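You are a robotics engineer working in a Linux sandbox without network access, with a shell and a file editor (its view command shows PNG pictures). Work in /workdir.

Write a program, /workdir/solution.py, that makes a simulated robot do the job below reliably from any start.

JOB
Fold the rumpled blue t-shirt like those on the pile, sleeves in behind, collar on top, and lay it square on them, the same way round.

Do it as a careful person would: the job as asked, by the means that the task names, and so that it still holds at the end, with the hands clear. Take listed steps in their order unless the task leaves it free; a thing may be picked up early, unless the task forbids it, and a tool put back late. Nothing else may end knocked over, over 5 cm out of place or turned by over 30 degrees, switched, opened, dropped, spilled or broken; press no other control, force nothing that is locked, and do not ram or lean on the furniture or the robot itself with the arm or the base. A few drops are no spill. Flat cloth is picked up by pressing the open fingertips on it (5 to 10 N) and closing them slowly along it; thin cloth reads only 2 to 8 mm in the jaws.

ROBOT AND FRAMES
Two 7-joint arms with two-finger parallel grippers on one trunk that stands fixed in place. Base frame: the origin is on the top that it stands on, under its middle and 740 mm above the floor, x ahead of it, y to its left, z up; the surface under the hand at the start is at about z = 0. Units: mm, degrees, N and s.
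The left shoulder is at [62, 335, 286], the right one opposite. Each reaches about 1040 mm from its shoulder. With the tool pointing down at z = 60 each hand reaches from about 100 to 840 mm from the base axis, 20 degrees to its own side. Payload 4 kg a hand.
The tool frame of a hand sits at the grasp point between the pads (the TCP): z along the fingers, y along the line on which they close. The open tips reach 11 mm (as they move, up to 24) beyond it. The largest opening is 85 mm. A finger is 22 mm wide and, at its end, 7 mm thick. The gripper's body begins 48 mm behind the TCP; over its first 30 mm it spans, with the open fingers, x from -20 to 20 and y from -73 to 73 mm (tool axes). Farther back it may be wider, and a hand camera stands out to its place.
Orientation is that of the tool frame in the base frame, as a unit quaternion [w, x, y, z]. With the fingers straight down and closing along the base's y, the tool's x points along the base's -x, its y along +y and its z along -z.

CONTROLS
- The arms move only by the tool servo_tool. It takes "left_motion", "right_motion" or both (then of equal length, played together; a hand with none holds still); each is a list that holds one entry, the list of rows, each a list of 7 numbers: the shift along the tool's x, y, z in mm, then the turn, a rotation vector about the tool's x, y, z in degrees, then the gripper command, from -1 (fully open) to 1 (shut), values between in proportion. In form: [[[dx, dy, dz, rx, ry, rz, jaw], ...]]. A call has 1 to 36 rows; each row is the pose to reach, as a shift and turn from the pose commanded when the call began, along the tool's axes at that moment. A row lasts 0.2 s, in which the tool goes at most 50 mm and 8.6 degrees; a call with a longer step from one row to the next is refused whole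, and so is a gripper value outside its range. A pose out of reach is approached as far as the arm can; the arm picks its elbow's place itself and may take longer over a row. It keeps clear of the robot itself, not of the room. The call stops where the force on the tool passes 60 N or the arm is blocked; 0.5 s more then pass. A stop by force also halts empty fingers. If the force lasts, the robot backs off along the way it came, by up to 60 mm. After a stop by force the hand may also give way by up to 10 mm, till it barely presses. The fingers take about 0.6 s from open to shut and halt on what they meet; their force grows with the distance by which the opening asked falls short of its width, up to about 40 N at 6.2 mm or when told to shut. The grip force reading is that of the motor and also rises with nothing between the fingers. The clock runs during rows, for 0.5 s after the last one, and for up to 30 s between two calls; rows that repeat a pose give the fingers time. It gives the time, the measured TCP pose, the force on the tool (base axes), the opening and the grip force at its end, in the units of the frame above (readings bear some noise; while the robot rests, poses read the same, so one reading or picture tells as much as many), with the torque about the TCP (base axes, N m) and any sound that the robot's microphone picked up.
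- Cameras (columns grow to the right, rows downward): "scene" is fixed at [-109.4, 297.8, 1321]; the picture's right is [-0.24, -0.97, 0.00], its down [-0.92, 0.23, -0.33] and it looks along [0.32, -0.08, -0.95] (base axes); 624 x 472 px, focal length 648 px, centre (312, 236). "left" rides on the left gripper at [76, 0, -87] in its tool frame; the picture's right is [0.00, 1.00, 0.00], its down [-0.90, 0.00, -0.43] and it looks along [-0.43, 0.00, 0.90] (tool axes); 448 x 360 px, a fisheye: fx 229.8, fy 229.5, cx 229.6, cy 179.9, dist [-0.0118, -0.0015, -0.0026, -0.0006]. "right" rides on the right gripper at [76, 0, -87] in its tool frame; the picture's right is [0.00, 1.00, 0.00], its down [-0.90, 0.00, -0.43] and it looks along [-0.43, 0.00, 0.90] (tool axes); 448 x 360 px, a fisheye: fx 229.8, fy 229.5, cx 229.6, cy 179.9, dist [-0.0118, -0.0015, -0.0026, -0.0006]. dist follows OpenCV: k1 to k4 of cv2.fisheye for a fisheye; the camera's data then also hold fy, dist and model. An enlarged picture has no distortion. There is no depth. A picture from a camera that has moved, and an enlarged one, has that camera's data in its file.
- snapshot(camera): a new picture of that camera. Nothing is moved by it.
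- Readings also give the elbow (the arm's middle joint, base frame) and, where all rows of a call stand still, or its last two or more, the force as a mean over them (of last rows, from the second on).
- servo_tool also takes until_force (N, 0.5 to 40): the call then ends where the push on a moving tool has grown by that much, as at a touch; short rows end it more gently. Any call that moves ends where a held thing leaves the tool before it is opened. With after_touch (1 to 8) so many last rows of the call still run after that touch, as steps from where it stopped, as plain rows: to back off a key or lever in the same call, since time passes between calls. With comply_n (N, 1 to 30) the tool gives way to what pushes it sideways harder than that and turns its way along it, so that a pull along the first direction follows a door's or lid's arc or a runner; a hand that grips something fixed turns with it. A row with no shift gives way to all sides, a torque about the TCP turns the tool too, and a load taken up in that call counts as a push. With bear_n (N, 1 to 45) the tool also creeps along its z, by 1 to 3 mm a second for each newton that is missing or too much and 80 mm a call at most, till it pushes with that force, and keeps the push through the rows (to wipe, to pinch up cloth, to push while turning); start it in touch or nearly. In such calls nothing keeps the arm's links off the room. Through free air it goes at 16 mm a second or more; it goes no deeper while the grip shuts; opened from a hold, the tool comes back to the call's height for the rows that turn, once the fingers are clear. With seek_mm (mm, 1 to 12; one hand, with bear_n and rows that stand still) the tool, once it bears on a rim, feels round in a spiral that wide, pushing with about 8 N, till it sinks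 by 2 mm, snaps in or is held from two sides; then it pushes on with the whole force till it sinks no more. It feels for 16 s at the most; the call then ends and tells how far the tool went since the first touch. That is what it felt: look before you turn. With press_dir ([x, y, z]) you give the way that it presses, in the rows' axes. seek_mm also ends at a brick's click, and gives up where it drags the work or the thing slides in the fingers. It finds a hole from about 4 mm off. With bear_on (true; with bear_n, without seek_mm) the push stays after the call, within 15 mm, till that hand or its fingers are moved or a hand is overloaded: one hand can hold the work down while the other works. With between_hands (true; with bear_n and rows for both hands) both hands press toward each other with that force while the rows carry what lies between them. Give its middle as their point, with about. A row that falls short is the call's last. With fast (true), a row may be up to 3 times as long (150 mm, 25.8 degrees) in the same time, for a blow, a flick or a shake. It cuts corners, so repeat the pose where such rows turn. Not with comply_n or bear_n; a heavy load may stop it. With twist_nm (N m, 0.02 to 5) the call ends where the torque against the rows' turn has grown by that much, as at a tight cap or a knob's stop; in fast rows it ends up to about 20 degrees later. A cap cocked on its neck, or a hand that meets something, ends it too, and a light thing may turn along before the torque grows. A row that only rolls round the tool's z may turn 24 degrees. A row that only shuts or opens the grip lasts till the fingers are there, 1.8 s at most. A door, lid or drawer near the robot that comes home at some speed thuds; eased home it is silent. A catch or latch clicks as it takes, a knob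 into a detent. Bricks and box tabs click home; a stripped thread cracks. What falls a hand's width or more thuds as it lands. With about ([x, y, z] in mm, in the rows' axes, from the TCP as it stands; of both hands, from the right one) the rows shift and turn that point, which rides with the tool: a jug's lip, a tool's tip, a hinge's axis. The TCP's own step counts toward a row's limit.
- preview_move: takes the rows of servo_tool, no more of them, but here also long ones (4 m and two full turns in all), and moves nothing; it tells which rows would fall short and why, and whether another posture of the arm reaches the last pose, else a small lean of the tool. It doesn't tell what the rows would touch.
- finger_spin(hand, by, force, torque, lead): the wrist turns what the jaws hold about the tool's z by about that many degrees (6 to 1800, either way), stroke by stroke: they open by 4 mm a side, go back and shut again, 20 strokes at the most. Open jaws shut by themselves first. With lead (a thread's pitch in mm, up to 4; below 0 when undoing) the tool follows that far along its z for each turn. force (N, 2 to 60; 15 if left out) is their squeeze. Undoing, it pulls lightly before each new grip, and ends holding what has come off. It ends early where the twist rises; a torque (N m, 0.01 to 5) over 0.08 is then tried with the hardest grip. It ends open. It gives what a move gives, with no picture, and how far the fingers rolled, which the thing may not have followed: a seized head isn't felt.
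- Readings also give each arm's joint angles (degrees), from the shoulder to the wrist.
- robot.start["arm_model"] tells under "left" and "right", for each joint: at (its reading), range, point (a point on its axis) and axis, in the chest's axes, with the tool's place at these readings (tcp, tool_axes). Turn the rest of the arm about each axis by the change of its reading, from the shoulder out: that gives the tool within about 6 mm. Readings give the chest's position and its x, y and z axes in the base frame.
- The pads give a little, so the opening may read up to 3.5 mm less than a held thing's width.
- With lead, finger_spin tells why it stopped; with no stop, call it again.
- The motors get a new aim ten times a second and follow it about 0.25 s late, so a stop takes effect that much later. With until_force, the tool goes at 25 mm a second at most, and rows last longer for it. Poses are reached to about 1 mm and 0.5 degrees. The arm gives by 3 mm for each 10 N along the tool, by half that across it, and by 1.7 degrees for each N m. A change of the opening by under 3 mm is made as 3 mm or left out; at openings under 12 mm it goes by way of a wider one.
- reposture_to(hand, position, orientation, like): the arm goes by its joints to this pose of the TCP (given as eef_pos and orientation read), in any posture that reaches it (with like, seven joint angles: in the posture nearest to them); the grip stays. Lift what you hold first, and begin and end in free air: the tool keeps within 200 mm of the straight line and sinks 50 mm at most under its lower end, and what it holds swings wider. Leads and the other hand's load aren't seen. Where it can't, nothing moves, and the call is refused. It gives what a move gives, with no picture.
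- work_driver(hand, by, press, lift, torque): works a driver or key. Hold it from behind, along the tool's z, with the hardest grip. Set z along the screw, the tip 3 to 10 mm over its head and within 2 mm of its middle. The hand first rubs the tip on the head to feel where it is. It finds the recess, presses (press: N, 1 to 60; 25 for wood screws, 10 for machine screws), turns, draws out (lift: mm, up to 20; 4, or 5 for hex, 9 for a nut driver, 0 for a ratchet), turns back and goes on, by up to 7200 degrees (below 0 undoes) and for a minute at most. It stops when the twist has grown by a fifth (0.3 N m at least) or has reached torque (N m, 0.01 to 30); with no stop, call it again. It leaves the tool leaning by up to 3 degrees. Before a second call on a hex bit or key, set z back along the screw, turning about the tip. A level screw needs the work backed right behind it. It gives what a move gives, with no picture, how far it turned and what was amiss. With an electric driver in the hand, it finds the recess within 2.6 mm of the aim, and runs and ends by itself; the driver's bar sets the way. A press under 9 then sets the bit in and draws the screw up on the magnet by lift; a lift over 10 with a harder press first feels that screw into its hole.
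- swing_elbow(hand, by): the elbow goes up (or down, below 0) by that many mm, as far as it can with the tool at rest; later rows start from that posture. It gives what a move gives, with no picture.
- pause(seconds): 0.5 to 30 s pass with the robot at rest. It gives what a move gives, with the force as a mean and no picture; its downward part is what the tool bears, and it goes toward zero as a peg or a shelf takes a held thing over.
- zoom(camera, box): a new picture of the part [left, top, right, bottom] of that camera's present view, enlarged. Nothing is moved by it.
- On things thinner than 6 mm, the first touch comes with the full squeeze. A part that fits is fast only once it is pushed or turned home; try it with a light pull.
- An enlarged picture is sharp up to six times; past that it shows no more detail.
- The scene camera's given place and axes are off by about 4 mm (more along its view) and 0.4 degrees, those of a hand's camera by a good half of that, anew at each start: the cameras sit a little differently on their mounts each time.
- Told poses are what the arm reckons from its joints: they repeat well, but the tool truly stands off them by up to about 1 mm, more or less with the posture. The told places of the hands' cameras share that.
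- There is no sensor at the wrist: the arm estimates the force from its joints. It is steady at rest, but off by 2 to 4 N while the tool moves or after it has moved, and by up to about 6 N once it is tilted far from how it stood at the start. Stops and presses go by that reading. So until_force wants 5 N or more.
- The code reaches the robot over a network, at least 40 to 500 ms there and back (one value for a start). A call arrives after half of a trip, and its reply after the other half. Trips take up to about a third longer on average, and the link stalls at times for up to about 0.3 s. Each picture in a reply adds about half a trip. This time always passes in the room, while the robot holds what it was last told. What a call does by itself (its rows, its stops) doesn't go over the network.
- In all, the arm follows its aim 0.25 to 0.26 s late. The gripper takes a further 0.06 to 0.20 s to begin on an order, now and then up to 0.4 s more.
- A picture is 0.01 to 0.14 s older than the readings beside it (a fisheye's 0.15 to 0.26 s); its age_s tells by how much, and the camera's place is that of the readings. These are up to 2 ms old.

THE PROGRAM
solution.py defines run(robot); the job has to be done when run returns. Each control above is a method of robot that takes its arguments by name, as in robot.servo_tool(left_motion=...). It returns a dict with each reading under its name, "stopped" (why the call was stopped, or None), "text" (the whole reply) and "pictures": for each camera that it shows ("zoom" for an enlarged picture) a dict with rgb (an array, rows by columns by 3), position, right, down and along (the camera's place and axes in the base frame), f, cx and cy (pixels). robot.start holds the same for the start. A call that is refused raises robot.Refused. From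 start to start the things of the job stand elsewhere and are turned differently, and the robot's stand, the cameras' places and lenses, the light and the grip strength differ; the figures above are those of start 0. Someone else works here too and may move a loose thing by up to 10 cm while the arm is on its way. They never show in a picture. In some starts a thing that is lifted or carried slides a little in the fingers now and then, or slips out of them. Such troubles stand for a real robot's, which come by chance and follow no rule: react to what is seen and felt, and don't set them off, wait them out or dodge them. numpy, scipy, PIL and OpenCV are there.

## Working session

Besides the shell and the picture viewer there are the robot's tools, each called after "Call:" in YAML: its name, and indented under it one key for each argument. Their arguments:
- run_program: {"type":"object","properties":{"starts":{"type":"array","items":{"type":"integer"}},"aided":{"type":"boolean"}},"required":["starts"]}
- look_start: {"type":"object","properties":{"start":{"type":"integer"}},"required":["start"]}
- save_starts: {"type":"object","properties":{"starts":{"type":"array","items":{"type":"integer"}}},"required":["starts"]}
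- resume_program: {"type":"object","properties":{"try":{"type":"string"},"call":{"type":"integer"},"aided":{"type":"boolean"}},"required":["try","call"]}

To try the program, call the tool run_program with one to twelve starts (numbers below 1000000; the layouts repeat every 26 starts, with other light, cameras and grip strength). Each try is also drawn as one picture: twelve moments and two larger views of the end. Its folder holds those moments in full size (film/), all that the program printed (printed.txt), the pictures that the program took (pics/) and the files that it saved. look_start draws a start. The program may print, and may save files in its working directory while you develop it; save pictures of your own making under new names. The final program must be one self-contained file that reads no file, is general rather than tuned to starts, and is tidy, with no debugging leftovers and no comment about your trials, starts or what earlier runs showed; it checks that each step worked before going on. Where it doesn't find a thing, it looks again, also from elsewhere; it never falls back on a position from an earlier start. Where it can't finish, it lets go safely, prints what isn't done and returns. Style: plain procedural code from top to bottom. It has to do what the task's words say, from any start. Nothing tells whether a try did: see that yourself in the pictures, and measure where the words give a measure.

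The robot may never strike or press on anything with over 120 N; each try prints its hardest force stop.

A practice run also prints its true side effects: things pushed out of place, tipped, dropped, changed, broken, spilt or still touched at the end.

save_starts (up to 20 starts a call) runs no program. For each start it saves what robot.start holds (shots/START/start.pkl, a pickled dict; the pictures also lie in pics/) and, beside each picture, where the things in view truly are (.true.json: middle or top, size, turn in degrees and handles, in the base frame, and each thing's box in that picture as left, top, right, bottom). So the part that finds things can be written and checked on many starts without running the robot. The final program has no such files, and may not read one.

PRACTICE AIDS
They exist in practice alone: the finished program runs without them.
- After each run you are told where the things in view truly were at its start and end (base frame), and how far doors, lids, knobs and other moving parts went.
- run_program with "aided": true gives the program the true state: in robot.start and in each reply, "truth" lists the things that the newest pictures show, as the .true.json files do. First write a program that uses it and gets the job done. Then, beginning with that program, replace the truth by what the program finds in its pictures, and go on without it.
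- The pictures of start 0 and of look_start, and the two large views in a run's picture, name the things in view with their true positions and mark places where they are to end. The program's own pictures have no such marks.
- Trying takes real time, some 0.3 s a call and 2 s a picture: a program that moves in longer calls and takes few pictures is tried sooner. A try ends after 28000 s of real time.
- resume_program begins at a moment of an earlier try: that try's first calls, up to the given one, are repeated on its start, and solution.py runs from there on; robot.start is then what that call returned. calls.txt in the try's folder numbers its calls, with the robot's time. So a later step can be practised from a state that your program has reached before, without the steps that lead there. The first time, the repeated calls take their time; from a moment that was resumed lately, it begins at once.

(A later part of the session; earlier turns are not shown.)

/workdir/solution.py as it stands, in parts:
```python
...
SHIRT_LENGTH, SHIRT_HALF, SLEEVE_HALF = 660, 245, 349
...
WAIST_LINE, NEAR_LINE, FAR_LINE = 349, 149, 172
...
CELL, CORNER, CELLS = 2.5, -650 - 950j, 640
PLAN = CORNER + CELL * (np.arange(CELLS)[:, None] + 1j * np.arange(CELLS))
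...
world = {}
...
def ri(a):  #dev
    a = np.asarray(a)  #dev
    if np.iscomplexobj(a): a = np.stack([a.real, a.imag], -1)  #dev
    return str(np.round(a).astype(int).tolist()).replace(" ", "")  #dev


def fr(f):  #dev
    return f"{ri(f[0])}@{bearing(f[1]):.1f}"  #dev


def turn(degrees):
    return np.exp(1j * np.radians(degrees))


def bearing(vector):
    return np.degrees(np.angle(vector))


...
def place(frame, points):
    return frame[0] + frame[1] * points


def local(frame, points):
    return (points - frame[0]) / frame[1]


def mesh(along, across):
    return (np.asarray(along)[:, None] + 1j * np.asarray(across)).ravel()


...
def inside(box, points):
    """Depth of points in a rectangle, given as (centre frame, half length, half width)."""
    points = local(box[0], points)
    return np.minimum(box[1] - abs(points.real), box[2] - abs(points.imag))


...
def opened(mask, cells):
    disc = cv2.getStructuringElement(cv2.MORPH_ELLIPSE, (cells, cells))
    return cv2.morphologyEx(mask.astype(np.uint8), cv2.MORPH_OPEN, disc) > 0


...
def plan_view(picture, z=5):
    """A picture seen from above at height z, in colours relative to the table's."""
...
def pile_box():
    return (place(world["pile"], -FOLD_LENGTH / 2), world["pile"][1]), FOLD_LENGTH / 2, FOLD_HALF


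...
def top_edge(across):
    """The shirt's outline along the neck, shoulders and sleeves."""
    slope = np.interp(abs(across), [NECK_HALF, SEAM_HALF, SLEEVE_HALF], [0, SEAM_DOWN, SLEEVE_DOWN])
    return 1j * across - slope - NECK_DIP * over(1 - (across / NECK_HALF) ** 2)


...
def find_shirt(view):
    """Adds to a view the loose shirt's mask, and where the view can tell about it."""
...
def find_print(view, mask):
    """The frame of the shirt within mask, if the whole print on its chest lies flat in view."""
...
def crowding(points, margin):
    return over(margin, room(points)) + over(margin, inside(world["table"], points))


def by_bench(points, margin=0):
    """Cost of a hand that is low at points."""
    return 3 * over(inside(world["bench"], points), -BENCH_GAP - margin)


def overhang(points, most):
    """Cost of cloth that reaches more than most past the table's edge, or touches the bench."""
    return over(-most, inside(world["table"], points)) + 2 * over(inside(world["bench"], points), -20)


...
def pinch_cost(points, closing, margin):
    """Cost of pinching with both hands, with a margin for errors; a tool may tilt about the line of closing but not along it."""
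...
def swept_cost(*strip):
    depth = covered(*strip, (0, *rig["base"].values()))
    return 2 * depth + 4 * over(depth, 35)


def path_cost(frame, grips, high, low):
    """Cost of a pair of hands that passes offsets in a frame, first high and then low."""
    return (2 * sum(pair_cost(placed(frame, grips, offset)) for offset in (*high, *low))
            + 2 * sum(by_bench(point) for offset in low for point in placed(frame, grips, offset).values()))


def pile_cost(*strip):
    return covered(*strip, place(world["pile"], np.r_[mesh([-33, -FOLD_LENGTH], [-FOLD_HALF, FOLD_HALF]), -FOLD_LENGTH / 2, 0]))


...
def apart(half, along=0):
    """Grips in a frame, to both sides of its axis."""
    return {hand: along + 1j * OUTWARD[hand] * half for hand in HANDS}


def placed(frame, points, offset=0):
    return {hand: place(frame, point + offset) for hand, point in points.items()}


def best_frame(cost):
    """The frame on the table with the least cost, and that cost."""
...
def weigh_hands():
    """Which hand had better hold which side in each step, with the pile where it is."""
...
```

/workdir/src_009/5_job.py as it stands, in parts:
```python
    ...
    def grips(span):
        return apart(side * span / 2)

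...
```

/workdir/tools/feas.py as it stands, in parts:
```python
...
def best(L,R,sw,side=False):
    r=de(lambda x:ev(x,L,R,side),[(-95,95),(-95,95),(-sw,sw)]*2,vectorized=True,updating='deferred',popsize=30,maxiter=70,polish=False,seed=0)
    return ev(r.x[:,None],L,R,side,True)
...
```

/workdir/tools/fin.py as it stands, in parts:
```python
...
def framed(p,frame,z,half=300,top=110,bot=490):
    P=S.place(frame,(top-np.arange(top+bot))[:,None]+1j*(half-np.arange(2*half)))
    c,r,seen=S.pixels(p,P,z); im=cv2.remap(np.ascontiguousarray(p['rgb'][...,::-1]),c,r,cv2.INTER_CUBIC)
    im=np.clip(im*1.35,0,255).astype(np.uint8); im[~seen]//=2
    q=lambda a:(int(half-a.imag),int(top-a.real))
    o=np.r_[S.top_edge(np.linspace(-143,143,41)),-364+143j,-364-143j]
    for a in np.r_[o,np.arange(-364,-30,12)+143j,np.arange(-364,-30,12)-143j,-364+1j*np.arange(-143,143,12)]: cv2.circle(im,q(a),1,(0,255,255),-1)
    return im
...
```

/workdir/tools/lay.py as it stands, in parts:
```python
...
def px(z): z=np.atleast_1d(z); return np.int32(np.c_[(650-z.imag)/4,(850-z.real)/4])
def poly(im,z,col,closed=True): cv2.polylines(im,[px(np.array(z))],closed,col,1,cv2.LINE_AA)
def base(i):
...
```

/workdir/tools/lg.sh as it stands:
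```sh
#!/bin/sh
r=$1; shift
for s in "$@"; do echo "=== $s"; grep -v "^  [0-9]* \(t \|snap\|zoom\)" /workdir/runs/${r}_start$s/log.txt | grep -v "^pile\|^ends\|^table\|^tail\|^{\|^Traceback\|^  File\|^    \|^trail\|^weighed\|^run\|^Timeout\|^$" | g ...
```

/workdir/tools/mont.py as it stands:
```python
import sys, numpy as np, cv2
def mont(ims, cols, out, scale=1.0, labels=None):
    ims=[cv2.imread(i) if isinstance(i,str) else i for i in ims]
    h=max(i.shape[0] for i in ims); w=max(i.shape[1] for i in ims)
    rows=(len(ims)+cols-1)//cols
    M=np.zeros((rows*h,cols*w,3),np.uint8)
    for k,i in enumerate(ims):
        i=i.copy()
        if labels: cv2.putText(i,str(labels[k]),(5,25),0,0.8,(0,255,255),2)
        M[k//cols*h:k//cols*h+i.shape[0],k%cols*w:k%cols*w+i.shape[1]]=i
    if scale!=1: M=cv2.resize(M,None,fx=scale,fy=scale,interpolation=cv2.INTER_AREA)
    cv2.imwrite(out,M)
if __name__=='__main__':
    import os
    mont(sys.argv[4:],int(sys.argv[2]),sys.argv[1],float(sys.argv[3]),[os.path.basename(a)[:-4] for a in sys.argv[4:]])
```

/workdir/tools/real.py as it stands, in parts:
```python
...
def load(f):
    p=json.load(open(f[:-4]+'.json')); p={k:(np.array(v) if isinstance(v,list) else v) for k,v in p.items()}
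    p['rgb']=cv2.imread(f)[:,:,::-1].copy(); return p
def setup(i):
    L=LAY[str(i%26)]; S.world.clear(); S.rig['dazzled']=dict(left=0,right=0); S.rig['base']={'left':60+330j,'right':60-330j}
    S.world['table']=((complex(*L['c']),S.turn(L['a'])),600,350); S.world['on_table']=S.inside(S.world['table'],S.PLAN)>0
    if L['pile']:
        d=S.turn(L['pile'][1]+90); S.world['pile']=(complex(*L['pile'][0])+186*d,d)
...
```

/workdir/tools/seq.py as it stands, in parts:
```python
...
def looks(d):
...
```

View /workdir/view/a.png

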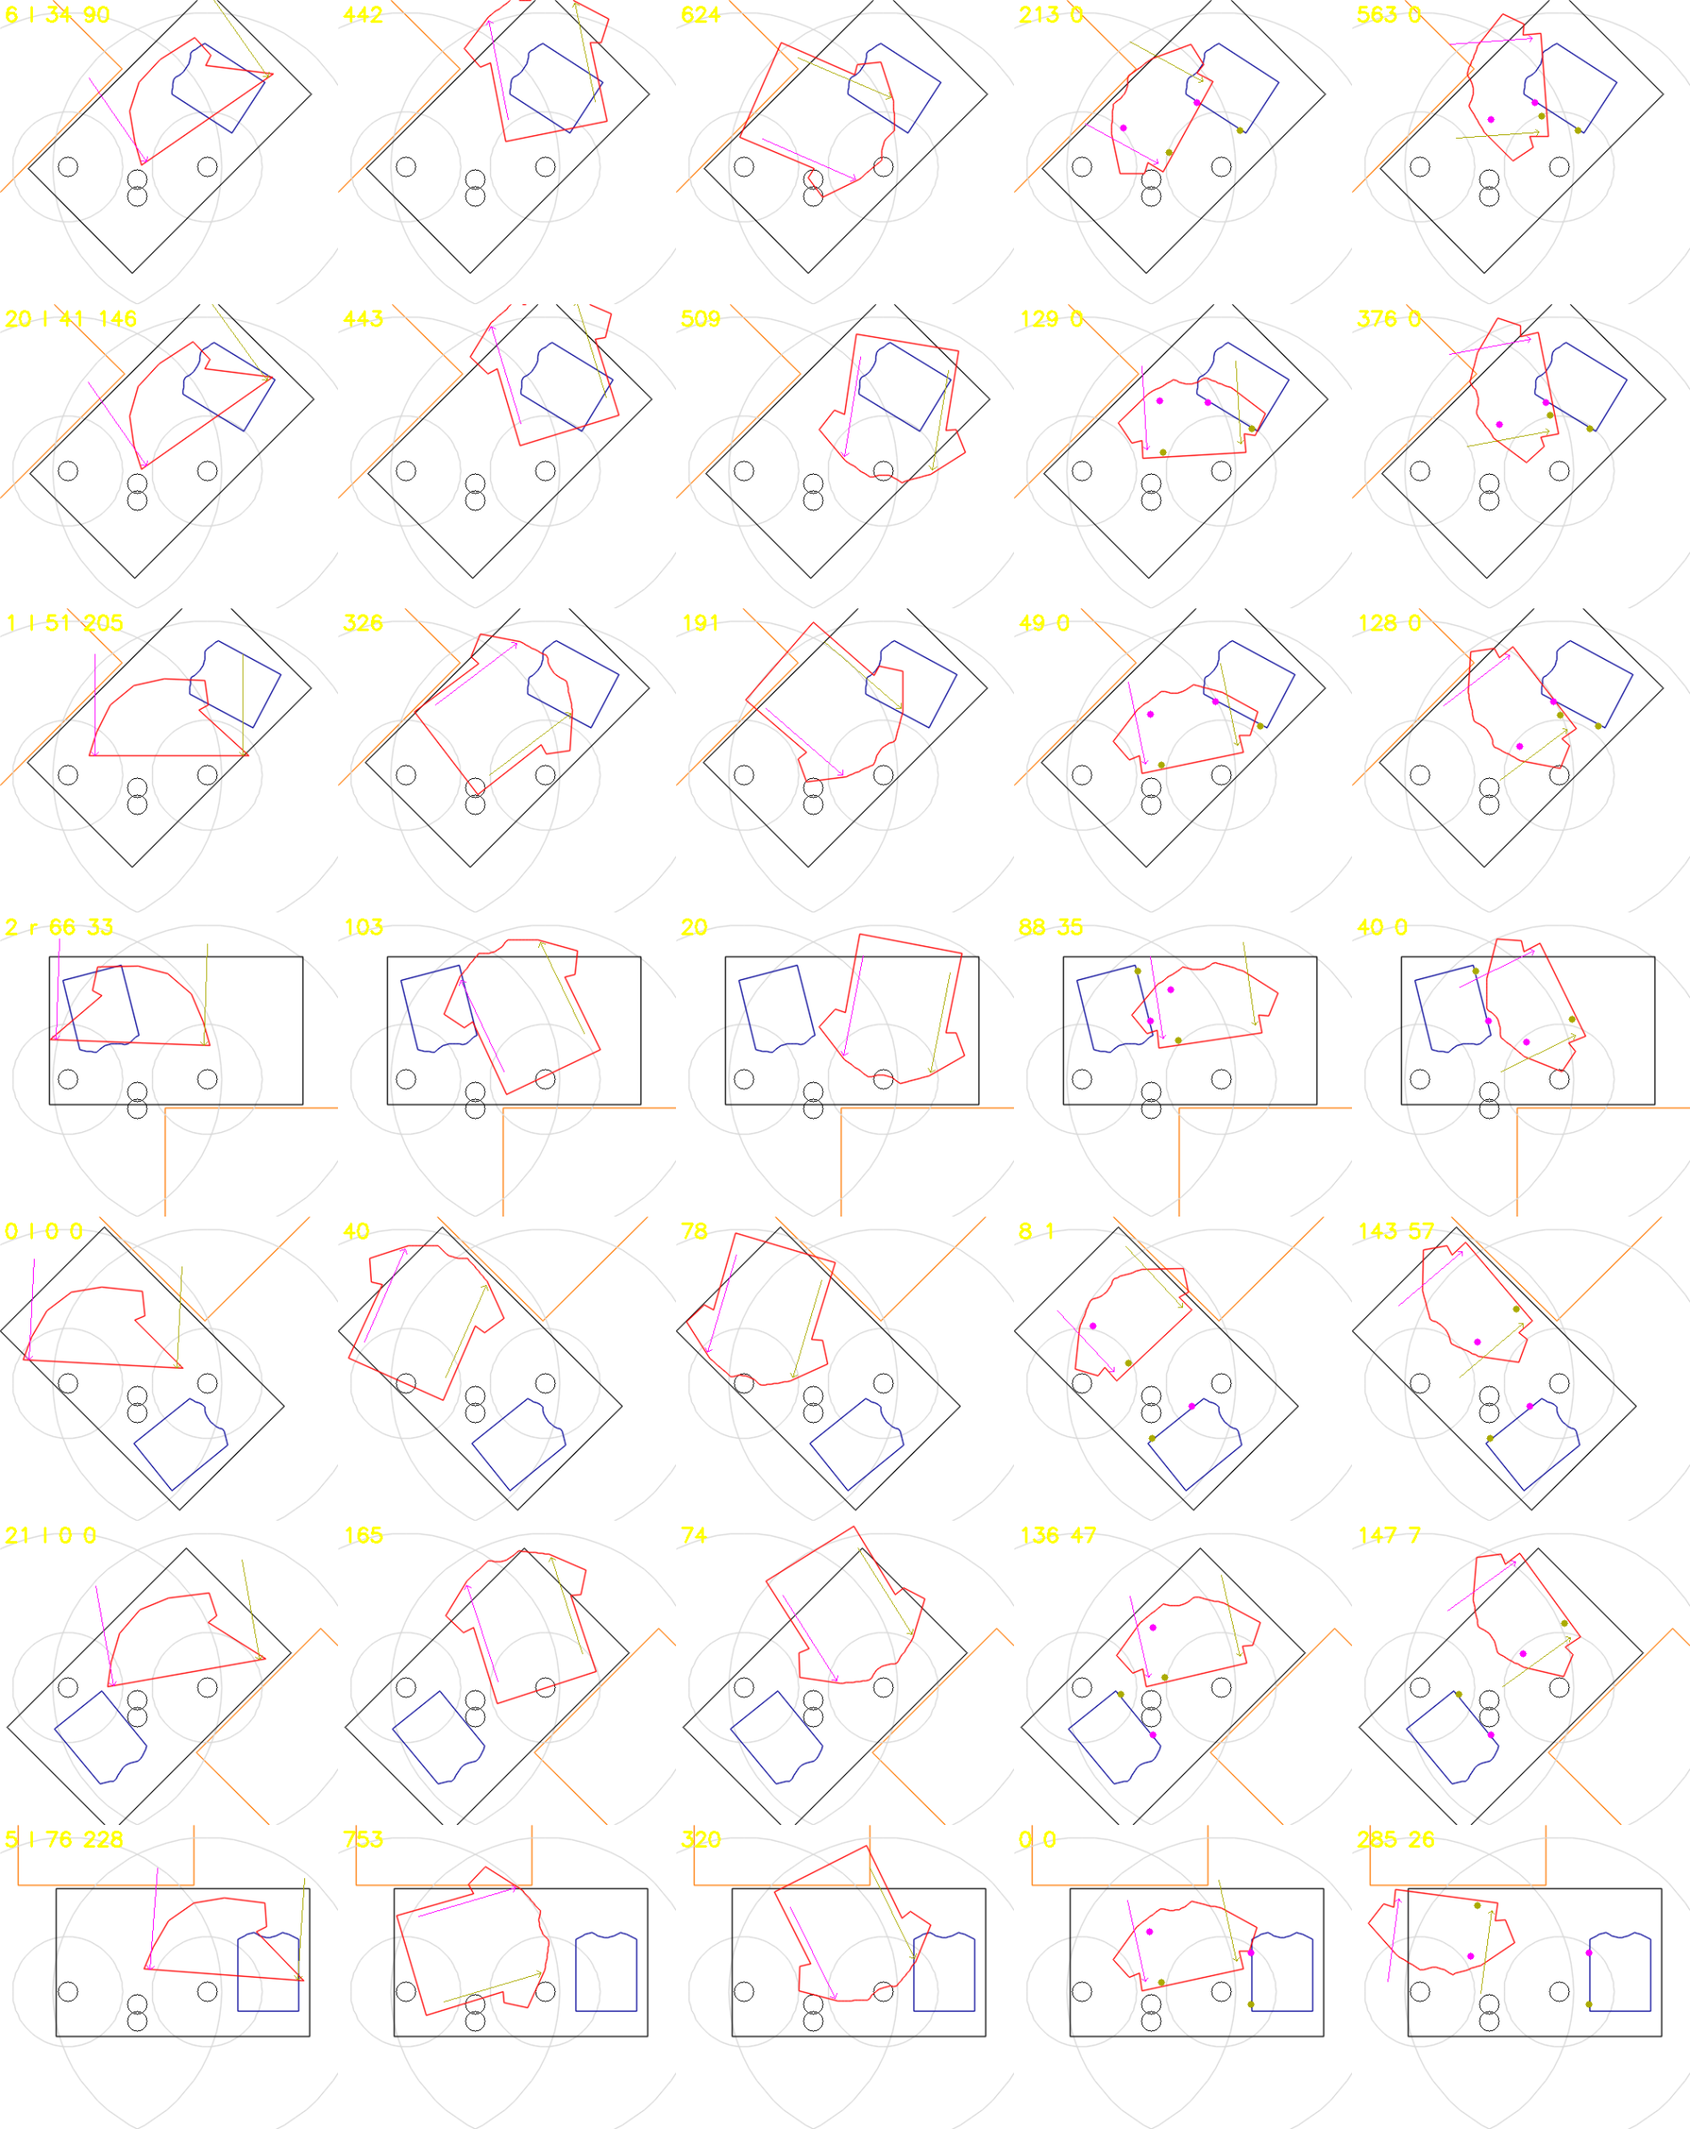

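```bash
cd /workdir; cat > /tmp/pf.py <<'EOF'
import sys,os; sys.path[:0]=['/workdir/tools','/workdir']
from lay import *
from solution import *
import solution as S
os.chdir('/tmp'); open('log.txt','w')
shirt=np.r_[S.top_edge(np.linspace(-204,204,30)),-189+349j,-289+292j,-279+242j,-660+245j,-660-245j,-279-242j,-289-292j,-189-349j]
def parts(frame,grips,run):
    start=grips["left"].real-run
    d={}
    d['path']=path_cost(frame, grips, [-run], [-180, 0])
    d['waist']=np.minimum(*(2.5 * pinch_cost(placed(frame, apart(side * 205), -WAIST_LINE), frame[1], 20)+ 0.3 * world["doubled"][side] for side in (1, -1)))
    d['print']=3*sum(crowding(place(frame, p), 15) for p in mesh([-170, -235], [-100,0, 100]))
    d['rel']=3*sum(overhang(p,-10) for p in placed(frame,grips).values())
    d['side']=0.5*sum(crowding(place(frame, p), 15) for p in mesh([-300, -400], [-SHIRT_HALF, 0, SHIRT_HALF]))
    d['over']=sum(overhang(place(frame, p), 90) for p in mesh([-60, start+40], [-SHIRT_HALF, SHIRT_HALF]))
    d['bench']=sum(by_bench(place(frame, p), -50) for p in mesh([start-20], [-SHIRT_HALF, 0, SHIRT_HALF]))
    d['pile']=0.3*pile_cost(frame, start, -90, SHIRT_HALF, 10)
    d['swept']=swept_cost(frame, start-40, -100, SHIRT_HALF, 55) + 0.1 * swept_cost(frame, -290, -150, SLEEVE_HALF, 50)
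    d['run']=0.7*(480-run)+0*frame[0].real
    return d
ims=[];lab=[]
for i in sys.argv[1:]:
    im=base(i); S.weigh_hands()
    for sg in (1,-1):
        im=base(i); g={'left':-92+218j*sg,'right':-92-218j*sg}
        (f,c),run=min(((best_frame(lambda f:sum(parts(f,g,run).values())),run) for run in (480,430,380)),key=lambda o:o[0][1])
        sh=np.maximum(shirt.real,-92-run)+1j*shirt.imag
        poly(im,S.place(f,sh),(0,0,255)); poly(im,S.place(f,np.array([-157+100j,-229+100j,-229-100j,-157-100j])),(0,150,0))
        for h in g:
            cv2.arrowedLine(im,px(S.place(f,g[h]-run))[0].tolist(),px(S.place(f,g[h]))[0].tolist(),(255,0,255) if h=='left' else (0,170,170),1,tipLength=.05)
        for s in(1,-1): cv2.circle(im,px(S.place(f,-349+205j*s))[0].tolist(),3,(0,0,0),-1)
        ims.append(im); lab.append(f'{i} {sg} {c:.0f} r{run}')
        print(i,sg,run,fr(f),int(c),{k:int(v) for k,v in parts(f,g,run).items() if v>5})
mont(ims,6,'/workdir/view/a.png',0.8,lab)
EOF
OMP_NUM_THREADS=1 python3 /tmp/pf.py 1 6 7 8 11 12 13 16 18 19 20 22 25 5 15
```

```text
1 1 380 [604,-64]@16.5 152 {'waist': 16, 'side': 13, 'pile': 37, 'swept': 12, 'run': 70}
1 -1 430 [182,-308]@-133.5 105 {'waist': 38, 'pile': 31, 'run': 35}
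6 1 380 [244,-358]@-99.0 426 {'path': 213, 'waist': 63, 'print': 24, 'side': 5, 'pile': 37, 'swept': 10, 'run': 70}
6 -1 380 [160,-280]@-130.0 347 {'path': 53, 'waist': 169, 'side': 5, 'pile': 44, 'run': 70}
7 1 430 [566,-308]@-44.0 134 {'waist': 97, 'run': 35}
7 -1 430 [230,-330]@-121.0 117 {'waist': 60, 'pile': 15, 'swept': 6, 'run': 35}
8 1 380 [510,160]@60.0 105 {'side': 5, 'pile': 16, 'run': 70}
8 -1 430 [176,-302]@-135.0 74 {'waist': 24, 'pile': 15, 'run': 35}
11 1 430 [574,-286]@-42.5 113 {'waist': 72, 'run': 35}
11 -1 430 [248,-318]@-116.0 121 {'waist': 59, 'pile': 19, 'swept': 8, 'run': 35}
12 1 430 [566,-298]@-43.0 143 {'waist': 98, 'pile': 10, 'run': 35}
12 -1 430 [240,-320]@-116.5 156 {'waist': 86, 'pile': 18, 'swept': 10, 'run': 35}
13 1 430 [566,-298]@-43.0 149 {'waist': 101, 'pile': 12, 'run': 35}
13 -1 430 [246,-318]@-115.5 171 {'waist': 96, 'bench': 8, 'pile': 18, 'swept': 10, 'run': 35}
16 1 430 [566,-344]@-48.0 145 {'waist': 92, 'pile': 17, 'run': 35}
16 -1 430 [226,-330]@-122.0 106 {'waist': 41, 'pile': 23, 'swept': 6, 'run': 35}
18 1 430 [566,-298]@-43.0 166 {'waist': 109, 'pile': 22, 'run': 35}
18 -1 430 [178,-302]@-134.0 141 {'waist': 65, 'pile': 40, 'run': 35}
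19 1 430 [566,-298]@-43.0 151 {'waist': 105, 'pile': 10, 'run': 35}
19 -1 430 [242,-318]@-115.5 174 {'path': 7, 'waist': 99, 'bench': 6, 'pile': 13, 'swept': 12, 'run': 35}
20 1 380 [248,-372]@-98.5 366 {'path': 223, 'waist': 38, 'pile': 30, 'run': 70}
20 -1 380 [182,-318]@-131.0 247 {'path': 13, 'waist': 112, 'pile': 43, 'run': 70}
22 1 380 [564,-228]@-35.5 187 {'waist': 90, 'pile': 23, 'run': 70}
22 -1 380 [198,-244]@-129.0 197 {'waist': 100, 'pile': 27, 'run': 70}
25 1 430 [574,-294]@-43.0 122 {'waist': 76, 'pile': 10, 'run': 35}
25 -1 430 [176,-286]@-135.0 91 {'waist': 32, 'pile': 24, 'run': 35}
5 1 380 [598,-146]@14.5 177 {'rel': 76, 'side': 10, 'swept': 17, 'run': 70}
5 -1 430 [16,-266]@-171.0 140 {'path': 19, 'waist': 85, 'run': 35}
15 1 430 [658,-156]@8.0 61 {'rel': 21, 'run': 35}
15 -1 480 [20,-266]@-170.0 68 {'path': 17, 'waist': 45, 'side': 5}
```

View /workdir/view/a.png

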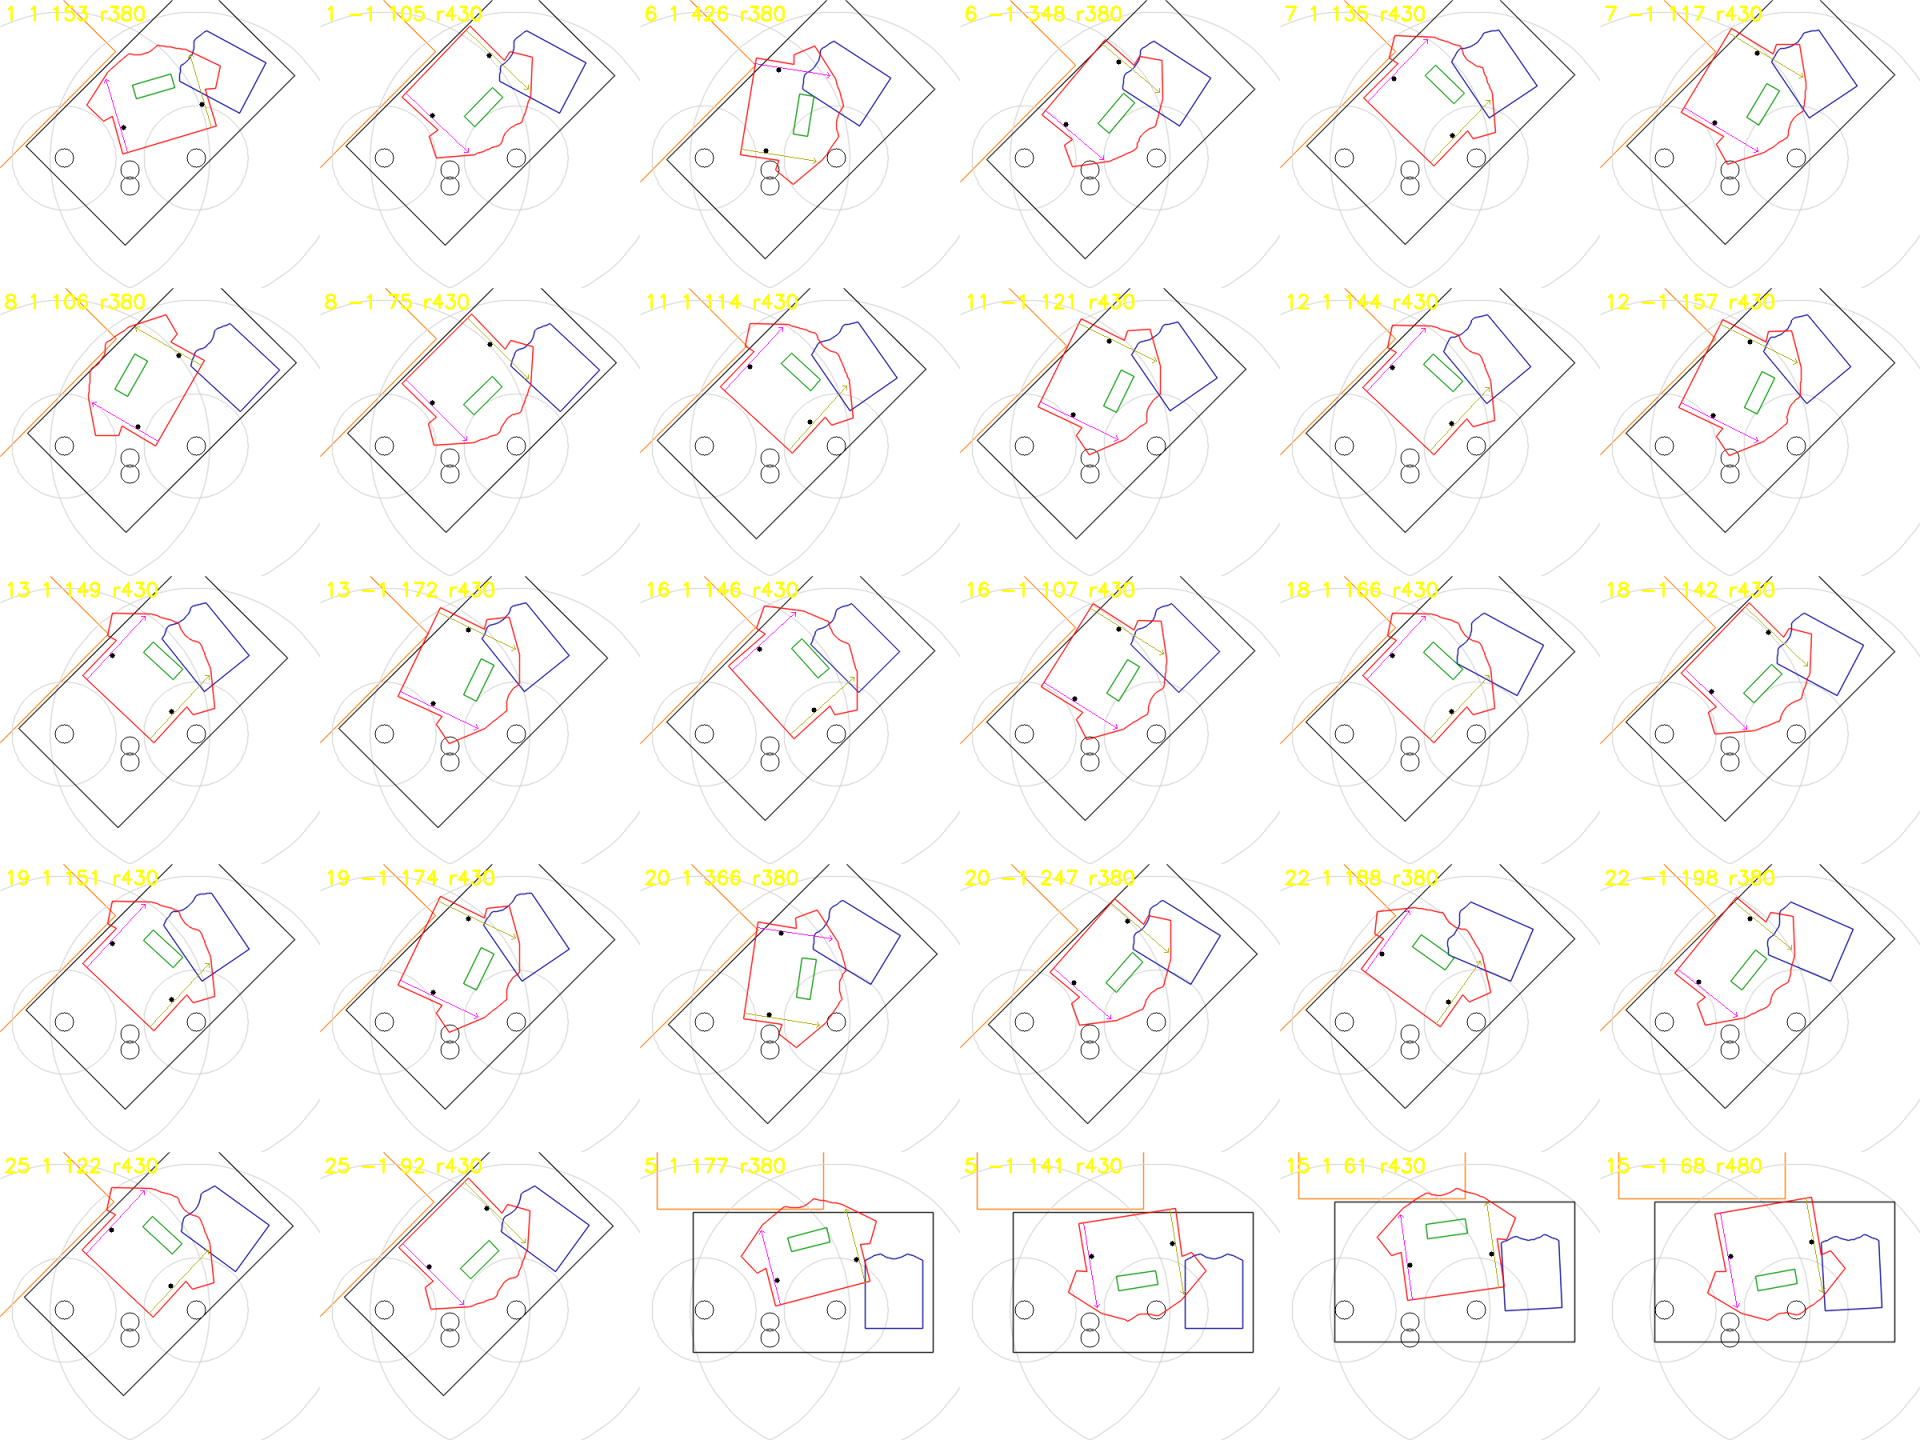

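```bash
cd /workdir; OMP_NUM_THREADS=1 python3 tools/seq.py 016 5 23 21 9; tools/lg.sh 016 5 23 | grep -v "^yoke\|^tip"
```

```text
=== 5
heap right [216,-111]
spread left [144,-434]@179.0 -1 cost 75
taut 763 from 674, grips 2
shoulders cost 0  -1.0
lay flat [469,-248]@39.3 down [[535,-476],[265,-123]] [[-92,219],[-92,-219]] to [54,-328]@-154.0 cost 296
taut 490 from 444, grips 438
print [228,-268]@-152.2 1042 [-18,18] [-100,92] -0.31
print [228,-268]@-152.2 1042 [-18,18] [-100,92] -0.31
expected flat [54,-328]@-154.0 None ('[-7,24]', 2)
waist [241,208] cost 0
length fold [71,-347]@-152.2 [[481,-377],[293,-20]] [[0,218],[0,-185]] to [156,252]@171.5 cost 327
taut 441 from 406, grips 403
print [311,230]@168.7 1128 [-19,18] [-102,100] 0.29
expected doubled [156,252]@171.5 ('[20,-10]', -4) ('[19,-11]', -3)
lengths 368 skew 2.3 [246,186]
corner left [342,378] [343,529] left
spread left [144,-434]@179.0 -1 cost 75
taut 712 from 589, grips 2
shoulders cost 0  -1.0
lay flat [407,-225]@51.5 down [[494,-436],[188,-160]] [[-92,219],[-92,-219]] to [54,-328]@-154.0 cost 295
taut 487 from 409, grips 437
print [208,-228]@-153.2 955 [-17,17] [-100,93] -0.33
print [208,-228]@-153.2 955 [-17,17] [-100,93] -0.33
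expected flat [54,-328]@-154.0 None ('[-6,-23]', 1)
waist [246,182] cost 0
length fold [49,-305]@-153.2 [[461,-346],[289,-5]] [[0,223],[0,-159]] to [144,50]@168.0 cost 274
taut 416 from 381, grips 382
print [254,-13]@172.7 1163 [-19,19] [-102,98] 0.31
expected doubled [144,50]@168.0 ('[60,45]', 4) ('[54,51]', 5)
lengths 405 skew -3.5 [246,225]
=== 23
heap right [185,-57]
spread left [140,-408]@176.0 -1 cost 74
taut 775 from 640, grips 2
PILE MOVED
shoulders cost 0  -1.0
lay flat [447,-213]@38.4 down [[512,-439],[245,-95]] [[-92,220],[-92,-220]] to [52,-324]@-153.5 cost 299
taut 479 from 433, grips 439
print [215,-277]@-152.8 1009 [-19,18] [-101,90] -0.34
expected flat [52,-324]@-153.5 None ('[9,27]', 1)
waist [235,208] cost 0
length fold [56,-352]@-152.8 [[463,-381],[282,-28]] [[0,212],[0,-185]] to [156,252]@171.5 cost 331
taut 432 from 397, grips 397
print [317,226]@170.6 1106 [-19,18] [-101,101] 0.30
expected doubled [156,252]@171.5 ('[11,-5]', -2) ('[13,-1]', -1)
lengths 358 skew 0.0 [244,188]
corner left [340,380] [341,527] left
spread left [140,-408]@176.0 -1 cost 74
taut 777 from 663, grips 2
corner right [240,-110] [167,-21] right
   OFF left [-120,-350,-221] 7.3 ['stopped in row 7 (left hand): the held thing left the tool; the commanded pose is now the measured one']
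   OFF right [-90,-149,123] 24.2 ['stopped in row 7 (left hand): the held thing left the tool; the commanded pose is now the measured one']
TROUBLE stopped in row 7 (left hand): the held thing left the tool; the commanded pose is now the measured one
```

View /workdir/view/a.png

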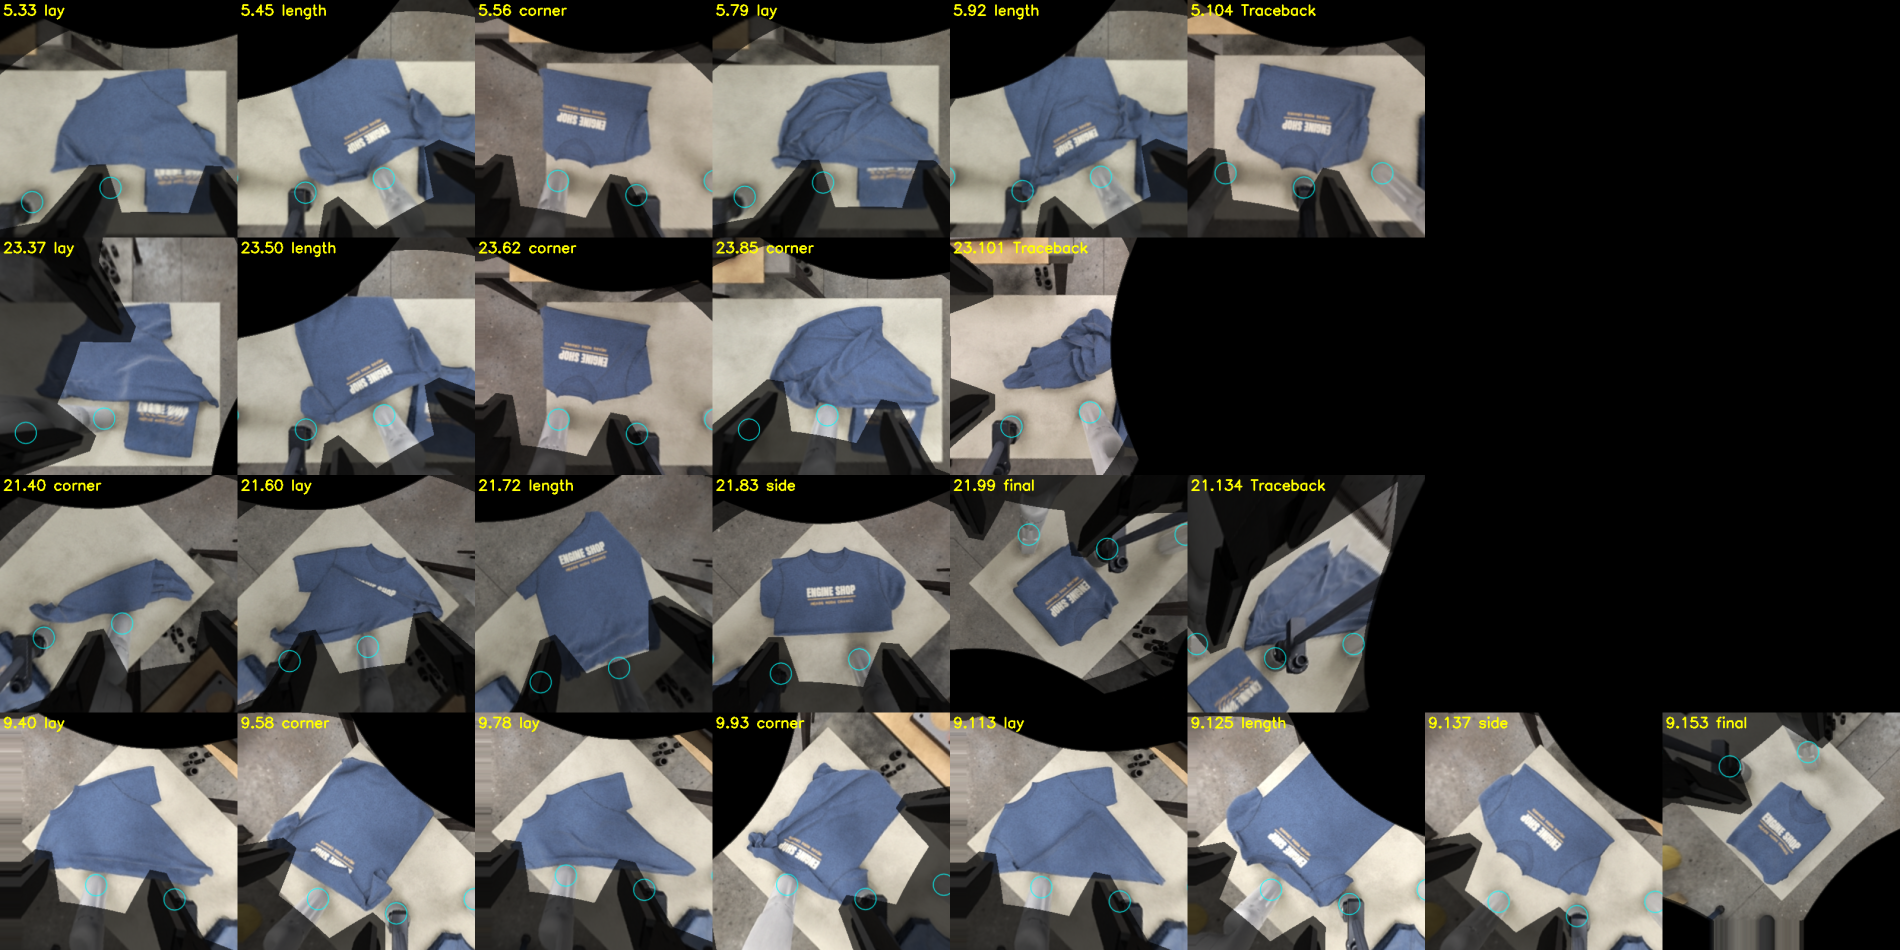

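```bash
cd /workdir; cat > /tmp/t1.py <<'EOF'
import sys; sys.path[:0]=['/workdir/tools']
from fin import *
from solution import *
import solution as S, time
BANDS=(157,195,102,1.0),(202,208,101,0.65),(217,229,89,0.6)
def drawn(image, frame, along, across):
    index = (place(frame, along[:, None] + 1j * across) - CORNER) / CELL
    return cv2.remap(image, index.imag.astype(np.float32), index.real.astype(np.float32), cv2.INTER_LINEAR)
def template(step,top):
    down,across=np.arange(top,246,step),np.arange(-120,121,step)
    t=sum(k*np.outer(np.clip((np.minimum(down-a,b-down))/5+0.5,0,1),np.clip((w-abs(across))/5+0.5,0,1)) for a,b,w,k in BANDS)
    return down,across,t.astype(np.float32)
def fp(view,mask,top):
    around=ndimage.binary_dilation(mask, iterations=14)&view["cloth"]
    printed=opened(view["print"]&around,2)
    if printed.sum()<120: return None,0
    ink=np.where(around,view["red"],np.median(view["red"][around])).astype(np.float32)
    centre=PLAN[printed]; centre=complex(np.median(centre.real),np.median(centre.imag)); way=1
    for step,reach,angles in((3,48,np.arange(0,360,3.)),(1,5,np.arange(-2.5,2.6,.5))):
        down,across,t=template(step,top); best=(-1,)
        shifts=np.arange(-reach,reach+1,step)
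        for w in way*turn(angles):
            im=drawn(ink,(centre,w),195-np.arange(down[0]-reach,down[-1]+reach+1,step),np.arange(across[0]-reach,across[-1]+reach+1,step))
            r=cv2.matchTemplate(im,t,cv2.TM_CCOEFF_NORMED); i,j=np.unravel_index(np.argmax(r),r.shape)
            if r[i,j]>best[0]: best=r[i,j],centre+w*complex(-shifts[i],shifts[j]),w
        score,centre,way=best
    return (centre+195*way,way),score
ims=[];lab=[]
for run,sts in(('016',[0,1,2,4,5,6,7,9,12,20,21,23]),):
  for i in sts:
    d=f'/workdir/runs/{run}_start{i}'
    for f,w,n in looks(d)[1:]:
        if not f: continue
        setup(i); p=load(f); z=54 if w=='final' else 5
        v=S.find_shirt(S.plan_view(p,z)); m=v['shirt'] if w!='final' else inside(pile_box(),PLAN)>-40
        if not m.any(): continue
        old=S.find_print(v,m); t=time.time(); a,sa=fp(v,m,140); b,sb=fp(v,m,182)
        if a is None and old is None: continue
        rel=lambda x,y: f"{ri(local(x,y[0]))}@{bearing(y[1]/x[1]):.1f}" if x and y else '-'
        print(i,n,w,'full %.2f low %.2f'%(sa,sb),'low-full',rel(a,b),'old-full',rel(a,old),'%.2f'%(time.time()-t))
        if b: 
            im=framed(p,b,z,160,-110,280)
            for a0,b0,w0,k in BANDS: cv2.rectangle(im,(160-w0,a0-110),(160+w0,b0-110),(0,0,255),1)
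            ims.append(im); lab.append(f'{i}.{n} {sa:.2f} {sb:.2f}')
mont(ims,6,'/workdir/view/a.png',1,lab)
EOF
OMP_NUM_THREADS=1 python3 /tmp/t1.py
```

```text
0 50 corner full 0.82 low 0.75 low-full [-352,3]@180.0 old-full - 0.22
0 87 corner full 0.62 low 0.71 low-full [-3,34]@15.0 old-full - 0.21
0 108 lay full 0.28 low 0.32 low-full [10,-78]@-16.0 old-full - 0.21
0 125 length full 0.85 low 0.81 low-full [1,5]@-0.0 old-full [-1,-7]@-1.3 0.21
0 138 Traceback full 0.88 low 0.88 low-full [1,4]@-0.0 old-full [-1,-6]@0.2 0.22
1 50 corner full 0.69 low 0.77 low-full [14,-2]@-0.0 old-full - 0.21
2 49 corner full 0.89 low 0.87 low-full [0,1]@-0.0 old-full - 0.22
4 49 length full 0.90 low 0.87 low-full [0,1]@-0.0 old-full [-1,2]@1.0 0.21
4 60 side full 0.92 low 0.90 low-full [0,1]@0.0 old-full [0,-1]@-0.5 0.20
4 74 final full 0.91 low 0.88 low-full [0,3]@0.5 old-full [0,-2]@-0.9 0.20
5 45 length full 0.90 low 0.87 low-full [0,3]@0.5 old-full [-1,-3]@-0.7 0.21
5 56 corner full 0.92 low 0.91 low-full [0,1]@-0.0 old-full [1,-2]@-0.3 0.20
5 92 length full 0.88 low 0.85 low-full [1,4]@-0.0 old-full [-1,-4]@-0.7 0.20
5 104 Traceback full 0.91 low 0.89 low-full [0,2]@-0.0 old-full [1,-2]@-0.3 0.22
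7 103 length full 0.90 low 0.88 low-full [1,2]@0.0 old-full [-1,1]@0.2 0.22
7 115 side full 0.92 low 0.90 low-full [0,2]@-0.0 old-full [0,2]@0.8 0.21
7 130 final full 0.92 low 0.90 low-full [0,1]@0.0 old-full [1,-1]@0.2 0.22
9 58 corner full 0.66 low 0.78 low-full [14,-7]@-2.5 old-full - 0.21
9 93 corner full 0.83 low 0.79 low-full [0,8]@0.5 old-full - 0.21
9 125 length full 0.88 low 0.86 low-full [1,2]@-0.0 old-full [-1,2]@0.5 0.21
9 137 side full 0.92 low 0.90 low-full [0,1]@-0.0 old-full [0,1]@0.6 0.21
9 153 final full 0.89 low 0.84 low-full [1,4]@0.5 old-full [0,0]@0.0 0.20
12 52 length full 0.91 low 0.88 low-full [0,0]@-0.0 old-full [0,-1]@-0.3 0.22
12 63 side full 0.92 low 0.90 low-full [0,1]@-0.0 old-full [0,-1]@0.0 0.21
12 78 final full 0.91 low 0.89 low-full [-1,1]@0.0 old-full [1,-1]@-0.0 0.22
20 59 corner full 0.48 low 0.53 low-full [-323,60]@153.0 old-full - 0.21
20 92 Traceback full 0.80 low 0.77 low-full [1,10]@-0.0 old-full - 0.21
21 60 lay full 0.51 low 0.67 low-full [-356,3]@178.0 old-full - 0.21
21 72 length full 0.92 low 0.90 low-full [0,0]@0.0 old-full [0,-1]@-0.3 0.22
21 83 side full 0.93 low 0.91 low-full [0,1]@0.0 old-full [0,-2]@-0.5 0.21
21 99 final full 0.89 low 0.88 low-full [0,0]@-0.0 old-full - 0.21
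23 50 length full 0.90 low 0.87 low-full [0,3]@0.5 old-full [-1,-5]@-1.3 0.20
23 62 corner full 0.92 low 0.91 low-full [0,1]@-0.0 old-full [1,0]@0.1 0.21
```

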